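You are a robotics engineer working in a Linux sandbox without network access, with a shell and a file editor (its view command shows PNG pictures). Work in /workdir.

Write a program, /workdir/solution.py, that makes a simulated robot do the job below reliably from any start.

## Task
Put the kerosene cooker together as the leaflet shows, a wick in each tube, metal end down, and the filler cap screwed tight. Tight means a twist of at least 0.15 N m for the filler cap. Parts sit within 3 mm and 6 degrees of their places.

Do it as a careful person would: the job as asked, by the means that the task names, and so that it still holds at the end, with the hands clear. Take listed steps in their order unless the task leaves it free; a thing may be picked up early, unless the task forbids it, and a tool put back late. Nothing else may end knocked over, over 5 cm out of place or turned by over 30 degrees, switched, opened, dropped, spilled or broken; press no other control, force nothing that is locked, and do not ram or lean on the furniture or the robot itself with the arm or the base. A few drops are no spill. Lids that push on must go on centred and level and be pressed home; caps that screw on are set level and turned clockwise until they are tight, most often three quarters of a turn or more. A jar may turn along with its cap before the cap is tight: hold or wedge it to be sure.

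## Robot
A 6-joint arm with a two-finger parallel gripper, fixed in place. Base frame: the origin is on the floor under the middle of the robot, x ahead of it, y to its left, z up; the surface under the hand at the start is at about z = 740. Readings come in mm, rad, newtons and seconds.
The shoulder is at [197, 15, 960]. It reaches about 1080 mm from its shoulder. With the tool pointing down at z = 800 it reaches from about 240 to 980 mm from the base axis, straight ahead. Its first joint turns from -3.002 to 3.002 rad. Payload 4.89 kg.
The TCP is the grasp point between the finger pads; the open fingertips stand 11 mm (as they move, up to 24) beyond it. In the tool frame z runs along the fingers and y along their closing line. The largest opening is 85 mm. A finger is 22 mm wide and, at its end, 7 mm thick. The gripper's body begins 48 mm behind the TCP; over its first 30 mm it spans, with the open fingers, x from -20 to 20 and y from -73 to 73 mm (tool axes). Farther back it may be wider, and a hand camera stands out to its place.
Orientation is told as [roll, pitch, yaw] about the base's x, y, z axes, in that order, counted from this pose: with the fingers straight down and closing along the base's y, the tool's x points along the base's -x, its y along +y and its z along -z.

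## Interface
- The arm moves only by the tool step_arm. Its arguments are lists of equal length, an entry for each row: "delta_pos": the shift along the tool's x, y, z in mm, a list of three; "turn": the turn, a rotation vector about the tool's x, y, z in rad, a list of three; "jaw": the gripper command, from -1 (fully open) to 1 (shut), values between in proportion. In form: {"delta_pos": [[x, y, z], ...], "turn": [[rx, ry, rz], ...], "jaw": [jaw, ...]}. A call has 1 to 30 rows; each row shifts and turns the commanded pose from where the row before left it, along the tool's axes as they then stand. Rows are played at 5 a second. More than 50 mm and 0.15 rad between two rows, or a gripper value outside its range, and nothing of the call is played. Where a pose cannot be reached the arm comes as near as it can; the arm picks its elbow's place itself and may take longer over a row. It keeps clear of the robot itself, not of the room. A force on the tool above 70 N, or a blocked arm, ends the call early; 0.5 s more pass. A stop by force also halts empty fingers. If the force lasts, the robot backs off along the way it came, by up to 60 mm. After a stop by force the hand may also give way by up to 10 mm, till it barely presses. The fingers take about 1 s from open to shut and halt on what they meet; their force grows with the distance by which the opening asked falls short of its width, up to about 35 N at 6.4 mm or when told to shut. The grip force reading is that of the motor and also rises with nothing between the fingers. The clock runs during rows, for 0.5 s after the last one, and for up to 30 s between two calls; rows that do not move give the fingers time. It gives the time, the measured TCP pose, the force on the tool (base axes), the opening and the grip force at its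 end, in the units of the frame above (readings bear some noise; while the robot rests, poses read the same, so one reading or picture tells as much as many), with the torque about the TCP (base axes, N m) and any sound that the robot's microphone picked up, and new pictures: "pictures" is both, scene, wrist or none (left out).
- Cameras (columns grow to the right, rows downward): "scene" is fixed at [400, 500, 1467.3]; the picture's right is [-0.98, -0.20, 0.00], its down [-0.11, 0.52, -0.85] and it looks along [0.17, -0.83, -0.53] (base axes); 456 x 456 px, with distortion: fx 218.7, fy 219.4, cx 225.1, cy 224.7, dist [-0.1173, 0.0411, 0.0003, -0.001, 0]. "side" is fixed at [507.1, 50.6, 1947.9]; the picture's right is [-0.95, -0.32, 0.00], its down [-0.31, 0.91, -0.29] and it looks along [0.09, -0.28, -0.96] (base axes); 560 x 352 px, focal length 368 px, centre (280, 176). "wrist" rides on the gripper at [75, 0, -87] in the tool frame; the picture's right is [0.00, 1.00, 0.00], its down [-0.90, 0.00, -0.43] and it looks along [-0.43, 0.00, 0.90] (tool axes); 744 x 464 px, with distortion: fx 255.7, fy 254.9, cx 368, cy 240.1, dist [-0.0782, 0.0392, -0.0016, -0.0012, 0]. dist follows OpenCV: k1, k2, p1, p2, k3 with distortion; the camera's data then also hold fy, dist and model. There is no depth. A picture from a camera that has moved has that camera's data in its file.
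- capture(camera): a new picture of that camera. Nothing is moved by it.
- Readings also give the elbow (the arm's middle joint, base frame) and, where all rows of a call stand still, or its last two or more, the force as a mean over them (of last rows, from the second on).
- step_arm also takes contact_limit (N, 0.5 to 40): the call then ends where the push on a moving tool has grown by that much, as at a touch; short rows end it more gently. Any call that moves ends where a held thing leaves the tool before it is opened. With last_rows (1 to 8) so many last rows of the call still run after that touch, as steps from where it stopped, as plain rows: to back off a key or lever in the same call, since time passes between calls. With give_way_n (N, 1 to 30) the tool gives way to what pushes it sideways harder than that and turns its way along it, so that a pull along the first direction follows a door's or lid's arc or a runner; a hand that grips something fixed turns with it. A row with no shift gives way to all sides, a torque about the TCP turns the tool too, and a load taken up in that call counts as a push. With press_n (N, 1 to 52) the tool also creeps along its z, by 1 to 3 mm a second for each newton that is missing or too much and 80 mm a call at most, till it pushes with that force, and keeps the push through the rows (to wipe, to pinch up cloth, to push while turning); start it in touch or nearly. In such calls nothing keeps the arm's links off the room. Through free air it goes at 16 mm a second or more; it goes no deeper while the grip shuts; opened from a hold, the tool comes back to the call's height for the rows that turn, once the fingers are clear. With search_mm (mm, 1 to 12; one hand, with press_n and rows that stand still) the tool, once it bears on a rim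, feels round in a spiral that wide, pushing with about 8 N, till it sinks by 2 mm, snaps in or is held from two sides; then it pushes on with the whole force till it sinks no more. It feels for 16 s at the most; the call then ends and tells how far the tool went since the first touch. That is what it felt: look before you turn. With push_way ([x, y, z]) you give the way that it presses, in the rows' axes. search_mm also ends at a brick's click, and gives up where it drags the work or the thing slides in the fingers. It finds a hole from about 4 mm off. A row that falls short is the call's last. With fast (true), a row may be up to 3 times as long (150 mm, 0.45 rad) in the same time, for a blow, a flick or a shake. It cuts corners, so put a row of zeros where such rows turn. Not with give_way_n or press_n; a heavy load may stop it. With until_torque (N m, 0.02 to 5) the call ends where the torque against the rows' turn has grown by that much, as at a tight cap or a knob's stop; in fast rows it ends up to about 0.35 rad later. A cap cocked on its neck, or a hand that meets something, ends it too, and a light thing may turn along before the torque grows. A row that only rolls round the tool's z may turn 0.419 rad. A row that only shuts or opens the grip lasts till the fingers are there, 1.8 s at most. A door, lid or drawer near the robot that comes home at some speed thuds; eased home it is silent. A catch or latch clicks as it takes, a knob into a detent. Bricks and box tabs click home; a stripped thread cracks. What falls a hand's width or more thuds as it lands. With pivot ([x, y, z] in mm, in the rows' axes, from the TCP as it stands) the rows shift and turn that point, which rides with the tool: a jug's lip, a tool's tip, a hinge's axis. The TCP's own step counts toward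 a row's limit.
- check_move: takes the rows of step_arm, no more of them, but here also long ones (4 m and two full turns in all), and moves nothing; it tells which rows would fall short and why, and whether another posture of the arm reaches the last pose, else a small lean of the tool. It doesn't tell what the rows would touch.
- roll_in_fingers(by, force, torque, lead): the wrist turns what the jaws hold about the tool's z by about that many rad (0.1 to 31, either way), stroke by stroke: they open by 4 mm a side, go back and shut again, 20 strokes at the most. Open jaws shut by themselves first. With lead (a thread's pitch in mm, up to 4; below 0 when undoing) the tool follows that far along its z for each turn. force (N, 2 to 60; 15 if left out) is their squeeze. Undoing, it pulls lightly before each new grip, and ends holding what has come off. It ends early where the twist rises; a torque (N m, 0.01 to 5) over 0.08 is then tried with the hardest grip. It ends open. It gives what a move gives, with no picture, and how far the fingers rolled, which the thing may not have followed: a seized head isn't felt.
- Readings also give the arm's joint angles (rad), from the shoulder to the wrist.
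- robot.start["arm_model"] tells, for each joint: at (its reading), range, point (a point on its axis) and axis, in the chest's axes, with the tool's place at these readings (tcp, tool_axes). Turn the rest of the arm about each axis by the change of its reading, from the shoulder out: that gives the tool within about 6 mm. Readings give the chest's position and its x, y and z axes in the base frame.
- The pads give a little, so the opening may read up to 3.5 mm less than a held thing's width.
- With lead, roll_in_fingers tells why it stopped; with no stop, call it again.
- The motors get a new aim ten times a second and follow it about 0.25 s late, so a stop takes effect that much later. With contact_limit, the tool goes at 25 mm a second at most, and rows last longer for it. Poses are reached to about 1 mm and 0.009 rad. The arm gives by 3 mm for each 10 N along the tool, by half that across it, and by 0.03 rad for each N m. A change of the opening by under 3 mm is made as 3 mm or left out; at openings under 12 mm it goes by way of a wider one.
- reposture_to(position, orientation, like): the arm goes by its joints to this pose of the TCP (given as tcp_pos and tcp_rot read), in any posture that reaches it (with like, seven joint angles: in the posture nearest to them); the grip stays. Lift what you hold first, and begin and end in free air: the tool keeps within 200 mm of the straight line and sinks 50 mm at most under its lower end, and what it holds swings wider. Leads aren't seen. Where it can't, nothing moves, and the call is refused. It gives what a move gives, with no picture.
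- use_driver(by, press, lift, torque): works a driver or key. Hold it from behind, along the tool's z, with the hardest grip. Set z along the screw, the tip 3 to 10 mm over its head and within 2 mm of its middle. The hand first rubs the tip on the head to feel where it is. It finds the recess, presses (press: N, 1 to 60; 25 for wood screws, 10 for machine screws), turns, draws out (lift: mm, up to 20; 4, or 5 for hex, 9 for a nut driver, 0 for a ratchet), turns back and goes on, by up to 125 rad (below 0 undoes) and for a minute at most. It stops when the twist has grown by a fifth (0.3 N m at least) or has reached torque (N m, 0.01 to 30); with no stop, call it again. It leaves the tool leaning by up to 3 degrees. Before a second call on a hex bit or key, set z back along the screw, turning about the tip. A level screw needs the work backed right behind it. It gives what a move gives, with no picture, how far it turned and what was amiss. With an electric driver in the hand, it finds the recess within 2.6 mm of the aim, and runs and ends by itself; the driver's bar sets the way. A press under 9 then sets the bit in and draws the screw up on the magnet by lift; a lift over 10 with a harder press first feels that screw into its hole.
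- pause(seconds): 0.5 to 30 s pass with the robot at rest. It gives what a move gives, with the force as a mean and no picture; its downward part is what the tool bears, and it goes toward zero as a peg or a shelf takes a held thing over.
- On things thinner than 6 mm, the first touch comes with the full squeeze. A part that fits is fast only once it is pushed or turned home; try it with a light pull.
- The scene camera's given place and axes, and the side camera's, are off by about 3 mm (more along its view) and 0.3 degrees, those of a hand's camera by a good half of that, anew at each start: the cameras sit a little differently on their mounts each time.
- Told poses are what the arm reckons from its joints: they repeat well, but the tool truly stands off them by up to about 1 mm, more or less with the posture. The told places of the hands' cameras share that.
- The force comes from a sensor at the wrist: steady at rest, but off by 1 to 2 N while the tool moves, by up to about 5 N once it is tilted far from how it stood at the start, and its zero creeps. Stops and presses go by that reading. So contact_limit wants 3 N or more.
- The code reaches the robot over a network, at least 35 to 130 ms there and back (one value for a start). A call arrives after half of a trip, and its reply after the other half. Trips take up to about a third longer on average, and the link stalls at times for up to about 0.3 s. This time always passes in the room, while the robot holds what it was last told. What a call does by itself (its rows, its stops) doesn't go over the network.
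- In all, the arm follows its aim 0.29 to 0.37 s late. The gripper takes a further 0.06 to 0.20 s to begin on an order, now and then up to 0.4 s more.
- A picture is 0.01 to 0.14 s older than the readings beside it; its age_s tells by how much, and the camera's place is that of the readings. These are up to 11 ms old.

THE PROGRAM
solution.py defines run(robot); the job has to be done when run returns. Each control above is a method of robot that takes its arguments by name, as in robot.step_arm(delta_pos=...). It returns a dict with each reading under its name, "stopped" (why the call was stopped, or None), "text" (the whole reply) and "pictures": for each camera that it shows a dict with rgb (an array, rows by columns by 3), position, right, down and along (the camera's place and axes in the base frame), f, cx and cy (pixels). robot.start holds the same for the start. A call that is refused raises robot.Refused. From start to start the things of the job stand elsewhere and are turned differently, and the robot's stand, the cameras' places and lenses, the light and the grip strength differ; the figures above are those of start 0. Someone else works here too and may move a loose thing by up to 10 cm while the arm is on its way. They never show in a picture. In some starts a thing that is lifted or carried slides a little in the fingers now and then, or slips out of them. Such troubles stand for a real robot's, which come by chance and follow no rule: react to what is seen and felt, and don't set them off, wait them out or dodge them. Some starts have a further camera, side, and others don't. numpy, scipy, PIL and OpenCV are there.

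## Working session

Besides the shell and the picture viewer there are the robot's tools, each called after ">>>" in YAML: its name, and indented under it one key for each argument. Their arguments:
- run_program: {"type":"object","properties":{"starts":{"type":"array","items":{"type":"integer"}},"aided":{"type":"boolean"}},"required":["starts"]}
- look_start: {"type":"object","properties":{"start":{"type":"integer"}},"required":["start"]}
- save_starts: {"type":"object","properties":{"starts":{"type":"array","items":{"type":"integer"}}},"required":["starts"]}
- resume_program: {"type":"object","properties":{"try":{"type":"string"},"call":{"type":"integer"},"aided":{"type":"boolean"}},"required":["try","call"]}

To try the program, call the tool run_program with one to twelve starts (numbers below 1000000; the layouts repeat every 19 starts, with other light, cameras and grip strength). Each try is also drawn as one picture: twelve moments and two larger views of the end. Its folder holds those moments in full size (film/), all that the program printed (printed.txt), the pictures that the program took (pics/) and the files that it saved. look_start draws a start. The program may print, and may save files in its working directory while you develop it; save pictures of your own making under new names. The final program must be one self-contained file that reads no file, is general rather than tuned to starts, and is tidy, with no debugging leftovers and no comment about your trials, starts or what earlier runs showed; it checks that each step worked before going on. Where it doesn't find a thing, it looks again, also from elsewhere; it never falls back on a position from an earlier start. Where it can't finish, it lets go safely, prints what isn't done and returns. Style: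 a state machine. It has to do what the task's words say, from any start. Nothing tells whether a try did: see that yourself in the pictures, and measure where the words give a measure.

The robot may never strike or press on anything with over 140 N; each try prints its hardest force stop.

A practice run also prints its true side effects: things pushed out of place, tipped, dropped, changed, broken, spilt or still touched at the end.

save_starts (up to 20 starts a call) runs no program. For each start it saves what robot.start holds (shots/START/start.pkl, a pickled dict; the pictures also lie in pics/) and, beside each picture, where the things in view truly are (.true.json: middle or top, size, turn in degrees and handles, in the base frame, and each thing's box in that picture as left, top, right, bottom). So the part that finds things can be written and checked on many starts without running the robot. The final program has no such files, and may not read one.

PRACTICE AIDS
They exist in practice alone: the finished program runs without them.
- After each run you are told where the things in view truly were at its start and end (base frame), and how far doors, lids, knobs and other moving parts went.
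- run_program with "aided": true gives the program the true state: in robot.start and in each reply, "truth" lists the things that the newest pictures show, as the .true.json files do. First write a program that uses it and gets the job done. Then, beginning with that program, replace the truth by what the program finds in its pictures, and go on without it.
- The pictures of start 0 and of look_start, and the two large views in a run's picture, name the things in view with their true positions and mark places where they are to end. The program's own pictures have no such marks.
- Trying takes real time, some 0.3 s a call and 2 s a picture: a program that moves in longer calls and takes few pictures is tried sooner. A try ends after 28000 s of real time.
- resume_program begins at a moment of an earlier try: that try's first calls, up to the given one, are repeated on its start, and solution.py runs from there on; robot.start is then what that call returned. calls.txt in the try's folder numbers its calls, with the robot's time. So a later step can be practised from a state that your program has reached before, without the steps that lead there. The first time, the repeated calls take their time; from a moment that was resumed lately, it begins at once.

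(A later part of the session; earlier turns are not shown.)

```bash
cd /workdir && md5sum solution.py && wc -l solution.py && ls
```

```text
784ce1368d0333aba71686301b6d394f  solution.py
1891 solution.py
build.sh
build_v.sh
crop.py
dev.py
dev_aid.py
dev_aid_v1.py
dev_drop.py
dev_exp.py
dev_far.py
dev_hook.py
dev_rev.py
dev_ring.py
dev_seat.py
e1.py
e2.py
e3.py
e4.py
e5.py
e6.py
e7.py
ed.py
ex1.py
final.sh
kin.py
layouts.pkl
layouts.py
leaf.py
lg.sh
lib0.py
lib1.py
m_rest.py
m_tank.py
meas.py
mont.py
off.py
pics
rec.py
runs
rv.py
sh.sh
shots
slides.py
solution.py
src
src_v1
src_v10
src_v2
src_v3
src_v4
src_v5
src_v6
src_v7
src_v8
src_v9
start0
survey.py
survey.txt
t_all.sh
t_cap.py
t_cap2.py
t_chk.py
t_chk2.py
t_ends.py
t_ends2.py
t_find.py
t_fing.py
t_fl.py
t_fp.py
t_fp2.py
t_gap.py
t_hold.py
t_ins.py
t_ins2.py
t_insp.py
t_insp2.py
t_marg.py
t_mem.py
t_moved.py
t_mv.py
t_nb.py
t_nb2.py
t_nov.py
t_noway.py
t_pin.py
t_pin2.py
t_plan.py
t_plan2.py
t_plan3.py
t_q.py
t_ret.py
t_rev.py
t_rim2.py
t_rims.py
t_short.py
t_six.py
t_six2.py
t_six3.py
t_sl.py
t_slide.py
t_slide2.py
t_steel.py
t_sum.py
t_surv.py
t_syn.py
t_tk.py
t_tq.py
t_tum.py
t_tum2.py
t_tum3.py
t_turn.py
t_v.py
t_wk.py
t_wk2.py
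t_wk3.py
t_x.py
v_tmp.py
vis.py
```

>>> run_program:
  starts: [240,241,242,243,244,245,246,247]
  aided: false

```text
start 240: the program ran to its end; ended at 800 s after 366 calls; force stops 0; side effects: none; picture: runs/036_start240/film.png
truly, at the start (base frame, mm): stove tank middle [753.0, -292.0, 791.0], turned 137.0 degrees; stove wick middle [755.0, -5.0, 777.0], turned -130.0 degrees; stove wick middle [734.0, -31.0, 777.0], turned -130.0 degrees; stove wick middle [712.0, -57.0, 777.0], turned -130.0 degrees; stove wick middle [690.0, -83.0, 777.0], turned -130.0 degrees; stove wick middle [646.0, -135.0, 777.0], turned -130.0 degrees; inner burner sleeve middle [704.0, -512.0, 782.0], turned -163.0 degrees; outer burner sleeve middle [561.0, -407.0, 780.0], turned -137.0 degrees; heat shield middle [373.0, -459.0, 785.0], turned 97.0 degrees; stove leg middle [975.0, 210.0, 828.0], turned -138.0 degrees; stove leg middle [941.0, 179.0, 828.0], turned -138.0 degrees; stove leg middle [908.0, 149.0, 828.0], turned -138.0 degrees; top ring middle [970.0, -60.0, 749.0], turned -131.0 degrees; pot grate middle [498.0, -655.0, 754.0], turned -61.0 degrees; fuel strainer middle [579.0, -201.0, 754.0], turned -133.0 degrees; filler cap middle [497.0, -273.0, 748.0], turned -123.0 degrees
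truly, at the end (base frame, mm): stove tank middle [753.0, -292.0, 791.0], turned 137.0 degrees; stove wick middle [727.0, -267.0, 826.0], turned -73.0 degrees; stove wick middle [719.0, -302.0, 826.0], turned 136.0 degrees; stove wick middle [744.0, -327.0, 826.0], turned -173.0 degrees; inner burner sleeve middle [753.0, -292.0, 877.0], turned -147.0 degrees; outer burner sleeve middle [753.0, -293.0, 875.0], turned -121.0 degrees; heat shield middle [753.0, -292.0, 880.0], turned 132.0 degrees; stove leg middle [724.0, -197.0, 875.0], turned 166.0 degrees; stove leg middle [684.0, -365.0, 875.0], turned -133.0 degrees; stove leg middle [850.0, -315.0, 875.0], turned 157.0 degrees; top ring middle [753.0, -293.0, 949.0], turned -103.0 degrees; pot grate middle [753.0, -292.0, 951.0], turned 2.0 degrees; fuel strainer middle [821.0, -221.0, 828.0], turned -116.0 degrees; filler cap middle [820.0, -221.0, 839.0], turned -80.0 degrees; wick holder middle [701.0, -70.0, 753.0], turned -130.0 degrees; leaflet middle [1146.0, -354.0, 873.0], turned -135.0 degrees
The cooker is put together and its filler cap is tight.

start 241: the program ran to its end; ended at 916 s after 399 calls; force stops 0; side effects: none; picture: runs/036_start241/film.png
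truly, at the start (base frame, mm): stove tank middle [804.0, -291.0, 791.0], turned -130.0 degrees; stove wick middle [857.0, 32.0, 777.0], turned -134.0 degrees; stove wick middle [833.0, 8.0, 777.0], turned -134.0 degrees; stove wick middle [809.0, -16.0, 777.0], turned -134.0 degrees; stove wick middle [785.0, -40.0, 777.0], turned -134.0 degrees; stove wick middle [762.0, -65.0, 777.0], turned -134.0 degrees; stove wick middle [738.0, -89.0, 777.0], turned -134.0 degrees; inner burner sleeve middle [835.0, -580.0, 782.0], turned 98.0 degrees; outer burner sleeve middle [543.0, -392.0, 780.0], turned -120.0 degrees; heat shield middle [412.0, -525.0, 785.0], turned -135.0 degrees; stove leg middle [1018.0, 128.0, 828.0], turned -137.0 degrees; stove leg middle [985.0, 97.0, 828.0], turned -137.0 degrees; stove leg middle [952.0, 67.0, 828.0], turned -137.0 degrees; top ring middle [1050.0, -112.0, 749.0], turned -54.0 degrees; pot grate middle [665.0, -687.0, 754.0], turned -102.0 degrees; fuel strainer middle [705.0, -136.0, 754.0], turned -119.0 degrees
truly, at the end (base frame, mm): stove tank middle [804.0, -291.0, 791.0], turned -130.0 degrees; stove wick middle [792.0, -258.0, 826.0], turned 160.0 degrees; stove wick middle [816.0, -325.0, 826.0], turned -140.0 degrees; inner burner sleeve middle [803.0, -292.0, 877.0], turned 108.0 degrees; outer burner sleeve middle [803.0, -292.0, 875.0], turned -100.0 degrees; heat shield middle [803.0, -292.0, 880.0], turned -105.0 degrees; stove leg middle [709.0, -326.0, 875.0], turned -150.0 degrees; stove leg middle [820.0, -193.0, 875.0], turned 130.0 degrees; stove leg middle [880.0, -356.0, 875.0], turned 170.0 degrees; top ring middle [804.0, -292.0, 949.0], turned -9.0 degrees; pot grate middle [803.0, -293.0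, 951.0], turned 6.0 degrees; fuel strainer middle [728.0, -229.0, 828.0], turned -124.0 degrees; filler cap middle [728.0, -229.0, 839.0], turned 11.0 degrees; wick holder middle [797.0, -28.0, 753.0], turned -134.0 degrees
Setback: the strainer was not where it was seen.
Setback: the top ring is hard to reach.
The cooker is put together and its filler cap is tight.

start 242: the program ran to its end; ended at 870 s after 398 calls; force stops 0; side effects: none; picture: runs/036_start242/film.png
truly, at the start (base frame, mm): stove tank middle [694.0, -201.0, 791.0], turned -133.0 degrees; stove wick middle [774.0, 147.0, 777.0], turned -138.0 degrees; stove wick middle [749.0, 124.0, 777.0], turned -138.0 degrees; stove wick middle [724.0, 102.0, 777.0], turned -138.0 degrees; stove wick middle [699.0, 79.0, 777.0], turned -138.0 degrees; stove wick middle [673.0, 56.0, 777.0], turned -138.0 degrees; stove wick middle [648.0, 33.0, 777.0], turned -138.0 degrees; inner burner sleeve middle [553.0, -389.0, 782.0], turned 44.0 degrees; outer burner sleeve middle [454.0, -342.0, 780.0], turned -141.0 degrees; heat shield middle [354.0, -464.0, 785.0], turned -146.0 degrees; stove leg middle [881.0, 251.0, 828.0], turned -139.0 degrees; stove leg middle [847.0, 221.0, 828.0], turned -139.0 degrees; stove leg middle [813.0, 192.0, 828.0], turned -139.0 degrees; top ring middle [946.0, 26.0, 749.0], turned -118.0 degrees; pot grate middle [672.0, -571.0, 754.0], turned -1.0 degrees; fuel strainer middle [577.0, -75.0, 754.0], turned 125.0 degrees
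truly, at the end (base frame, mm): stove tank middle [694.0, -201.0, 791.0], turned -133.0 degrees; stove wick middle [659.0, -194.0, 826.0], turned 67.0 degrees; stove wick middle [684.0, -166.0, 826.0], turned 157.0 degrees; stove wick middle [670.0, -227.0, 826.0], turned 157.0 degrees; inner burner sleeve middle [694.0, -202.0, 877.0], turned 62.0 degrees; outer burner sleeve middle [695.0, -201.0, 875.0], turned -116.0 degrees; heat shield middle [693.0, -202.0, 880.0], turned -98.0 degrees; stove leg middle [598.0, -230.0, 875.0], turned -153.0 degrees; stove leg middle [716.0, -104.0, 875.0], turned 108.0 degrees; stove leg middle [767.0, -270.0, 875.0], turned -174.0 degrees; top ring middle [694.0, -201.0, 949.0], turned -133.0 degrees; pot grate middle [694.0, -200.0, 952.0], turned 90.0 degrees; fuel strainer middle [622.0, -135.0, 828.0], turned 136.0 degrees; filler cap middle [622.0, -134.0, 839.0], turned -128.0 degrees; wick holder middle [711.0, 90.0, 753.0], turned -138.0 degrees
The cooker is put together and its filler cap is tight.

start 243: the program ran to its end; ended at 850 s after 382 calls; force stops 0; side effects: none; picture: runs/036_start243/film.png
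truly, at the start (base frame, mm): stove tank middle [728.0, -234.0, 791.0], turned -135.0 degrees; stove wick middle [758.0, 77.0, 777.0], turned -140.0 degrees; stove wick middle [732.0, 55.0, 777.0], turned -140.0 degrees; stove wick middle [707.0, 33.0, 777.0], turned -140.0 degrees; stove wick middle [681.0, 11.0, 777.0], turned -140.0 degrees; stove wick middle [655.0, -11.0, 777.0], turned -140.0 degrees; inner burner sleeve middle [528.0, -326.0, 782.0], turned 130.0 degrees; outer burner sleeve middle [402.0, -280.0, 780.0], turned -106.0 degrees; heat shield middle [449.0, -530.0, 785.0], turned -106.0 degrees; stove leg middle [890.0, 220.0, 828.0], turned -136.0 degrees; stove leg middle [858.0, 189.0, 828.0], turned -136.0 degrees; stove leg middle [826.0, 157.0, 828.0], turned -136.0 degrees; top ring middle [940.0, -21.0, 749.0], turned -115.0 degrees; pot grate middle [693.0, -606.0, 754.0], turned -85.0 degrees; fuel strainer middle [526.0, -143.0, 754.0], turned -37.0 degrees; filler cap middle [632.0, -92.0, 748.0], turned -32.0 degrees
truly, at the end (base frame, mm): stove tank middle [728.0, -234.0, 791.0], turned -135.0 degrees; stove wick middle [694.0, -225.0, 826.0], turned 86.0 degrees; stove wick middle [719.0, -198.0, 826.0], turned 165.0 degrees; stove wick middle [702.0, -259.0, 826.0], turned 155.0 degrees; inner burner sleeve middle [729.0, -233.0, 877.0], turned 145.0 degrees; outer burner sleeve middle [728.0, -234.0, 875.0], turned -79.0 degrees; heat shield middle [728.0, -233.0, 880.0], turned -71.0 degrees; stove leg middle [631.0, -260.0, 875.0], turned -146.0 degrees; stove leg middle [754.0, -137.0, 875.0], turned 114.0 degrees; stove leg middle [799.0, -304.0, 875.0], turned 179.0 degrees; top ring middle [728.0, -235.0, 949.0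], turned -135.0 degrees; pot grate middle [728.0, -234.0, 951.0], turned 0.0 degrees; fuel strainer middle [659.0, -164.0, 828.0], turned -36.0 degrees; filler cap middle [659.0, -164.0, 839.0], turned -21.0 degrees; wick holder middle [720.0, 44.0, 753.0], turned -140.0 degrees; leaflet middle [1129.0, -265.0, 873.0], turned -129.0 degrees
Setback: the outer sleeve was not where it was seen.
The cooker is put together and its filler cap is tight.

start 244: the program ran to its end; ended at 975 s after 415 calls; force stops 0; side effects: none; picture: runs/036_start244/film.png
truly, at the start (base frame, mm): stove tank middle [836.0, -297.0, 791.0], turned 124.0 degrees; stove wick middle [824.0, -49.0, 777.0], turned -137.0 degrees; stove wick middle [799.0, -72.0, 777.0], turned -137.0 degrees; stove wick middle [774.0, -95.0, 777.0], turned -137.0 degrees; stove wick middle [749.0, -118.0, 777.0], turned -137.0 degrees; stove wick middle [724.0, -141.0, 777.0], turned -137.0 degrees; stove wick middle [699.0, -164.0, 777.0], turned -137.0 degrees; inner burner sleeve middle [681.0, -551.0, 782.0], turned 111.0 degrees; outer burner sleeve middle [509.0, -387.0, 780.0], turned 30.0 degrees; heat shield middle [407.0, -552.0, 785.0], turned -126.0 degrees; stove leg middle [959.0, 125.0, 828.0], turned -126.0 degrees; stove leg middle [933.0, 88.0, 828.0], turned -126.0 degrees; stove leg middle [907.0, 52.0, 828.0], turned -126.0 degrees; top ring middle [1076.0, -50.0, 749.0], turned -48.0 degrees; pot grate middle [613.0, -738.0, 754.0], turned 11.0 degrees; fuel strainer middle [640.0, -407.0, 754.0], turned 47.0 degrees
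truly, at the end (base frame, mm): stove tank middle [836.0, -297.0, 791.0], turned 124.0 degrees; stove wick middle [821.0, -329.0, 826.0], turned 174.0 degrees; stove wick middle [852.0, -265.0, 826.0], turned 134.0 degrees; inner burner sleeve middle [836.0, -297.0, 877.0], turned 135.0 degrees; outer burner sleeve middle [836.0, -297.0, 875.0], turned 51.0 degrees; heat shield middle [836.0, -297.0, 880.0], turned -92.0 degrees; stove leg middle [753.0, -353.0, 875.0], turned -117.0 degrees; stove leg middle [829.0, -197.0, 875.0], turned 133.0 degrees; stove leg middle [925.0, -341.0, 875.0], turned -176.0 degrees; top ring middle [837.0, -297.0, 949.0], turned 4.0 degrees; pot grate middle [837.0, -296.0, 951.0], turned 79.0 degrees; fuel strainer middle [917.0, -242.0, 828.0], turned 91.0 degrees; filler cap middle [917.0, -242.0, 839.0], turned -169.0 degrees; wick holder middle [762.0, -106.0, 753.0], turned -137.0 degrees
Setback: the filler cap was not where it was seen.
Setback: the top ring is hard to reach.
Setback: the top ring is hard to reach.
The cooker is put together and its filler cap is tight.

start 245: the program ran to its end; ended at 839 s after 386 calls; force stops 0; side effects: none; picture: runs/036_start245/film.png
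truly, at the start (base frame, mm): stove tank middle [622.0, -260.0, 791.0], turned -132.0 degrees; stove wick middle [700.0, 56.0, 777.0], turned -134.0 degrees; stove wick middle [677.0, 32.0, 777.0], turned -134.0 degrees; stove wick middle [653.0, 8.0, 777.0], turned -134.0 degrees; stove wick middle [629.0, -17.0, 777.0], turned -134.0 degrees; stove wick middle [605.0, -41.0, 777.0], turned -134.0 degrees; stove wick middle [582.0, -65.0, 777.0], turned -134.0 degrees; inner burner sleeve middle [511.0, -440.0, 782.0], turned -142.0 degrees; outer burner sleeve middle [377.0, -401.0, 780.0], turned 4.0 degrees; heat shield middle [294.0, -546.0, 785.0], turned -128.0 degrees; stove leg middle [784.0, 177.0, 828.0], turned -133.0 degrees; stove leg middle [753.0, 144.0, 828.0], turned -133.0 degrees; stove leg middle [723.0, 112.0, 828.0], turned -133.0 degrees; top ring middle [850.0, -59.0, 749.0], turned -124.0 degrees; pot grate middle [556.0, -637.0, 754.0], turned 152.0 degrees; fuel strainer middle [515.0, -55.0, 754.0], turned 52.0 degrees
truly, at the end (base frame, mm): stove tank middle [622.0, -260.0, 791.0], turned -132.0 degrees; stove wick middle [587.0, -253.0, 826.0], turned 58.0 degrees; stove wick middle [611.0, -226.0, 826.0], turned 158.0 degrees; stove wick middle [598.0, -287.0, 826.0], turned 157.0 degrees; inner burner sleeve middle [621.0, -261.0, 877.0], turned -113.0 degrees; outer burner sleeve middle [621.0, -261.0, 875.0], turned 33.0 degrees; heat shield middle [622.0, -260.0, 880.0], turned -90.0 degrees; stove leg middle [526.0, -291.0, 875.0], turned -143.0 degrees; stove leg middle [643.0, -162.0, 875.0], turned 118.0 degrees; stove leg middle [695.0, -328.0, 875.0], turned 127.0 degrees; top ring middle [621.0, -261.0, 949.0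], turned -132.0 degrees; pot grate middle [621.0, -261.0, 952.0], turned -177.0 degrees; fuel strainer middle [550.0, -194.0, 828.0], turned 36.0 degrees; filler cap middle [549.0, -194.0, 839.0], turned -62.0 degrees; wick holder middle [641.0, -4.0, 753.0], turned -134.0 degrees; leaflet middle [1016.0, -334.0, 873.0], turned -150.0 degrees
The cooker is put together and its filler cap is tight.

start 246: the program ran to its end; ended at 795 s after 353 calls; force stops 0; side effects: none; picture: runs/036_start246/film.png
truly, at the start (base frame, mm): stove tank middle [771.0, -267.0, 791.0], turned -32.0 degrees; stove wick middle [822.0, 54.0, 777.0], turned -137.0 degrees; stove wick middle [772.0, 8.0, 777.0], turned -137.0 degrees; stove wick middle [747.0, -15.0, 777.0], turned -137.0 degrees; stove wick middle [722.0, -38.0, 777.0], turned -137.0 degrees; inner burner sleeve middle [564.0, -393.0, 782.0], turned 101.0 degrees; outer burner sleeve middle [486.0, -296.0, 780.0], turned -146.0 degrees; heat shield middle [378.0, -489.0, 785.0], turned 105.0 degrees; stove leg middle [942.0, 184.0, 828.0], turned -135.0 degrees; stove leg middle [910.0, 152.0, 828.0], turned -135.0 degrees; stove leg middle [878.0, 120.0, 828.0], turned -135.0 degrees; top ring middle [1033.0, -15.0, 749.0], turned 122.0 degrees; pot grate middle [665.0, -584.0, 754.0], turned -172.0 degrees; fuel strainer middle [662.0, -103.0, 754.0], turned 176.0 degrees; filler cap middle [548.0, -196.0, 748.0], turned 124.0 degrees; wick holder middle [785.0, 20.0, 753.0], turned -137.0 degrees
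truly, at the end (base frame, mm): stove tank middle [772.0, -268.0, 791.0], turned -32.0 degrees; stove wick middle [742.0, -249.0, 826.0], turned 126.0 degrees; stove wick middle [740.0, -284.0, 826.0], turned 121.0 degrees; stove wick middle [771.0, -304.0, 826.0], turned -162.0 degrees; inner burner sleeve middle [772.0, -268.0, 877.0], turned 118.0 degrees; outer burner sleeve middle [772.0, -267.0, 875.0], turned -119.0 degrees; heat shield middle [772.0, -267.0, 880.0], turned 151.0 degrees; stove leg middle [672.0, -264.0, 875.0], turned -162.0 degrees; stove leg middle [825.0, -183.0, 875.0], turned 98.0 degrees; stove leg middle [819.0, -356.0, 875.0], turned 168.0 degrees; top ring middle [772.0, -267.0, 949.0], turned 88.0 degrees; pot grate middle [772.0, -267.0, 951.0], turned -77.0 degrees; fuel strainer middle [720.0, -350.0, 828.0], turned 161.0 degrees; filler cap middle [720.0, -351.0, 839.0], turned 118.0 degrees; leaflet middle [1119.0, -318.0, 873.0], turned -136.0 degrees; wick holder middle [785.0, 20.0, 753.0], turned -137.0 degrees
The cooker is put together and its filler cap is tight.

start 247: the program ran to its end; ended at 854 s after 395 calls; force stops 0; side effects: none; picture: runs/036_start247/film.png
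truly, at the start (base frame, mm): stove tank middle [735.0, -372.0, 791.0], turned -133.0 degrees; stove wick middle [800.0, -47.0, 777.0], turned -144.0 degrees; stove wick middle [772.0, -67.0, 777.0], turned -144.0 degrees; stove wick middle [745.0, -87.0, 777.0], turned -144.0 degrees; stove wick middle [717.0, -107.0, 777.0], turned -144.0 degrees; stove wick middle [690.0, -127.0, 777.0], turned -144.0 degrees; stove wick middle [662.0, -146.0, 777.0], turned -144.0 degrees; inner burner sleeve middle [578.0, -515.0, 782.0], turned -128.0 degrees; outer burner sleeve middle [466.0, -413.0, 780.0], turned -131.0 degrees; heat shield middle [322.0, -577.0, 785.0], turned -172.0 degrees; stove leg middle [908.0, 68.0, 828.0], turned -140.0 degrees; stove leg middle [874.0, 39.0, 828.0], turned -140.0 degrees; stove leg middle [840.0, 10.0, 828.0], turned -140.0 degrees; top ring middle [997.0, -140.0, 749.0], turned -58.0 degrees; pot grate middle [457.0, -762.0, 754.0], turned 16.0 degrees; fuel strainer middle [661.0, -218.0, 754.0], turned 153.0 degrees
truly, at the end (base frame, mm): stove tank middle [735.0, -372.0, 791.0], turned -133.0 degrees; stove wick middle [700.0, -365.0, 826.0], turned 77.0 degrees; stove wick middle [725.0, -338.0, 826.0], turned 157.0 degrees; stove wick middle [710.0, -399.0, 826.0], turned 157.0 degrees; inner burner sleeve middle [736.0, -372.0, 877.0], turned -111.0 degrees; outer burner sleeve middle [735.0, -373.0, 875.0], turned -113.0 degrees; heat shield middle [735.0, -372.0, 880.0], turned -146.0 degrees; stove leg middle [639.0, -402.0, 875.0], turned -144.0 degrees; stove leg middle [758.0, -275.0, 875.0], turned 113.0 degrees; stove leg middle [808.0, -441.0, 875.0], turned -102.0 degrees; top ring middle [735.0,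 -374.0, 949.0], turned -133.0 degrees; pot grate middle [735.0, -373.0, 951.0], turned 92.0 degrees; filler cap middle [663.0, -306.0, 839.0], turned -109.0 degrees; wick holder middle [731.0, -97.0, 753.0], turned -144.0 degrees
Setback: the fingers missed the heat shield.
The cooker is put together and its filler cap is tight.
```

```bash
cd /workdir && cat t_six.py && cat t_six3.py && python3 t_six.py 035 036 && cp /tmp/a.png /tmp/six.png && python3 t_six3.py 035 036 && cp /tmp/a.png /tmp/five.png
```

```text
# for each unaided try: the program's own picture right after the sixth wick went in
import sys, glob, json, cv2, numpy as np
ims = []
for d in sorted(p for k in sys.argv[1:] for p in glob.glob(f'/workdir/runs/{k}_*')):
    roll = max(int(l.split()[0]) for l in open(d + '/calls.txt') if 'roll_in' in l)
    P = []
    for f in sorted(glob.glob(d + '/pics/*_wrist.json'), key=lambda f: int(f.split('/')[-1].split('_')[0])):
        j = json.load(open(f)); down, along = np.array(j['down']), np.array(j['along'])
        x, z = -0.9 * down - 0.43 * along, -0.43 * down + 0.9 * along
        P.append((int(f.split('/')[-1].split('_')[0]), f[:-4] + 'png', np.array(j['position']) - 75 * x + 87 * z))
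    tank = P[-1][2][:2]
    low = [p for p in P if p[0] > roll + 4]
    k = next(i for i, p in enumerate(low) if i >= 18 and np.linalg.norm(p[2][:2] - tank) > 130 and p[2][1] < tank[1] and p[2][2] < 960)
    im = cv2.imread(low[k - 1][1])[90:410, 180:560]
    im = (255 * (im / 255) ** 0.8).astype(np.uint8)
    cv2.putText(im, d.split('/')[-1] + ' #%d' % low[k - 1][0], (4, 14), 0, 0.5, (0, 255, 0))
    ims.append(im)
while len(ims) % 4: ims.append(ims[0] * 0)
cv2.imwrite('/tmp/a.png', np.vstack([np.hstack(ims[i:i + 4]) for i in range(0, len(ims), 4)]))
# for each unaided try: the check pictures after the fifth and the sixth wick, side by side
import sys, glob, json, cv2, numpy as np
ims = []
for d in sorted(p for k in sys.argv[1:] for p in glob.glob(f'/workdir/runs/{k}*')):
    roll = max(int(l.split()[0]) for l in open(d + '/calls.txt') if 'roll_in' in l)
    P = []
    for f in sorted(glob.glob(d + '/pics/*_wrist.json'), key=lambda f: int(f.split('/')[-1].split('_')[0])):
        j = json.load(open(f)); down, along = np.array(j['down']), np.array(j['along'])
        x, z = -0.9 * down - 0.43 * along, -0.43 * down + 0.9 * along
        P.append((int(f.split('/')[-1].split('_')[0]), f[:-4] + 'png', np.array(j['position']) - 75 * x + 87 * z))
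    tank = P[-1][2][:2]
    low = [p for p in P if p[0] > roll + 4]
    near = [np.linalg.norm(p[2][:2] - tank) < 75 for p in low]
    ends = [i for i in range(len(low) - 1) if near[i] and not near[i + 1] and low[i][2][2] < 925]
    print(d[-12:], [(low[i][0], int(low[i][2][2])) for i in ends])
    i = ends[-2]
    im = cv2.imread(low[i][1])[90:410, 180:560]
    im = (255 * (im / 255) ** 0.8).astype(np.uint8)
    cv2.putText(im, d.split('/')[-1] + ' #%d' % low[i][0], (4, 14), 0, 0.5, (0, 255, 0))
    ims.append(im)
while len(ims) % 4: ims.append(ims[0] * 0)
cv2.imwrite('/tmp/a.png', np.vstack([np.hstack(ims[i:i + 4]) for i in range(0, len(ims), 4)]))
035_start232 [(121, 900), (146, 901), (171, 900), (196, 901), (216, 901), (239, 901)]
035_start233 [(115, 900), (142, 900), (164, 901), (186, 901), (206, 901), (228, 900)]
035_start234 [(148, 901), (174, 900), (196, 901), (218, 900), (246, 901), (273, 901)]
035_start235 [(116, 901), (137, 901), (158, 901), (179, 901), (200, 901), (223, 902)]
035_start236 [(89, 887), (117, 900), (140, 901), (162, 900), (185, 902), (206, 901), (231, 901)]
035_start237 [(115, 902), (137, 901), (160, 900), (181, 900), (205, 901), (229, 901)]
035_start238 [(110, 901), (138, 900), (159, 902), (184, 900), (211, 901), (233, 901)]
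035_start239 [(121, 900), (146, 901), (168, 901), (194, 900), (221, 901), (245, 901)]
036_start240 [(120, 901), (144, 902), (167, 902), (187, 901), (213, 901), (235, 900)]
036_start241 [(139, 901), (159, 901), (186, 901), (205, 901), (226, 901), (247, 902)]
036_start242 [(116, 900), (139, 901), (164, 901), (192, 901), (216, 899), (241, 901)]
036_start243 [(111, 900), (134, 900), (159, 902), (185, 901), (207, 901), (229, 899)]
036_start244 [(131, 901), (153, 900), (176, 901), (202, 900), (223, 900), (246, 900)]
036_start245 [(120, 900), (142, 901), (170, 900), (193, 901), (216, 901), (237, 899)]
036_start246 [(115, 901), (138, 900), (162, 900), (180, 901), (202, 900), (222, 900)]
036_start247 [(115, 900), (135, 901), (158, 900), (183, 900), (204, 900), (225, 900)]
```

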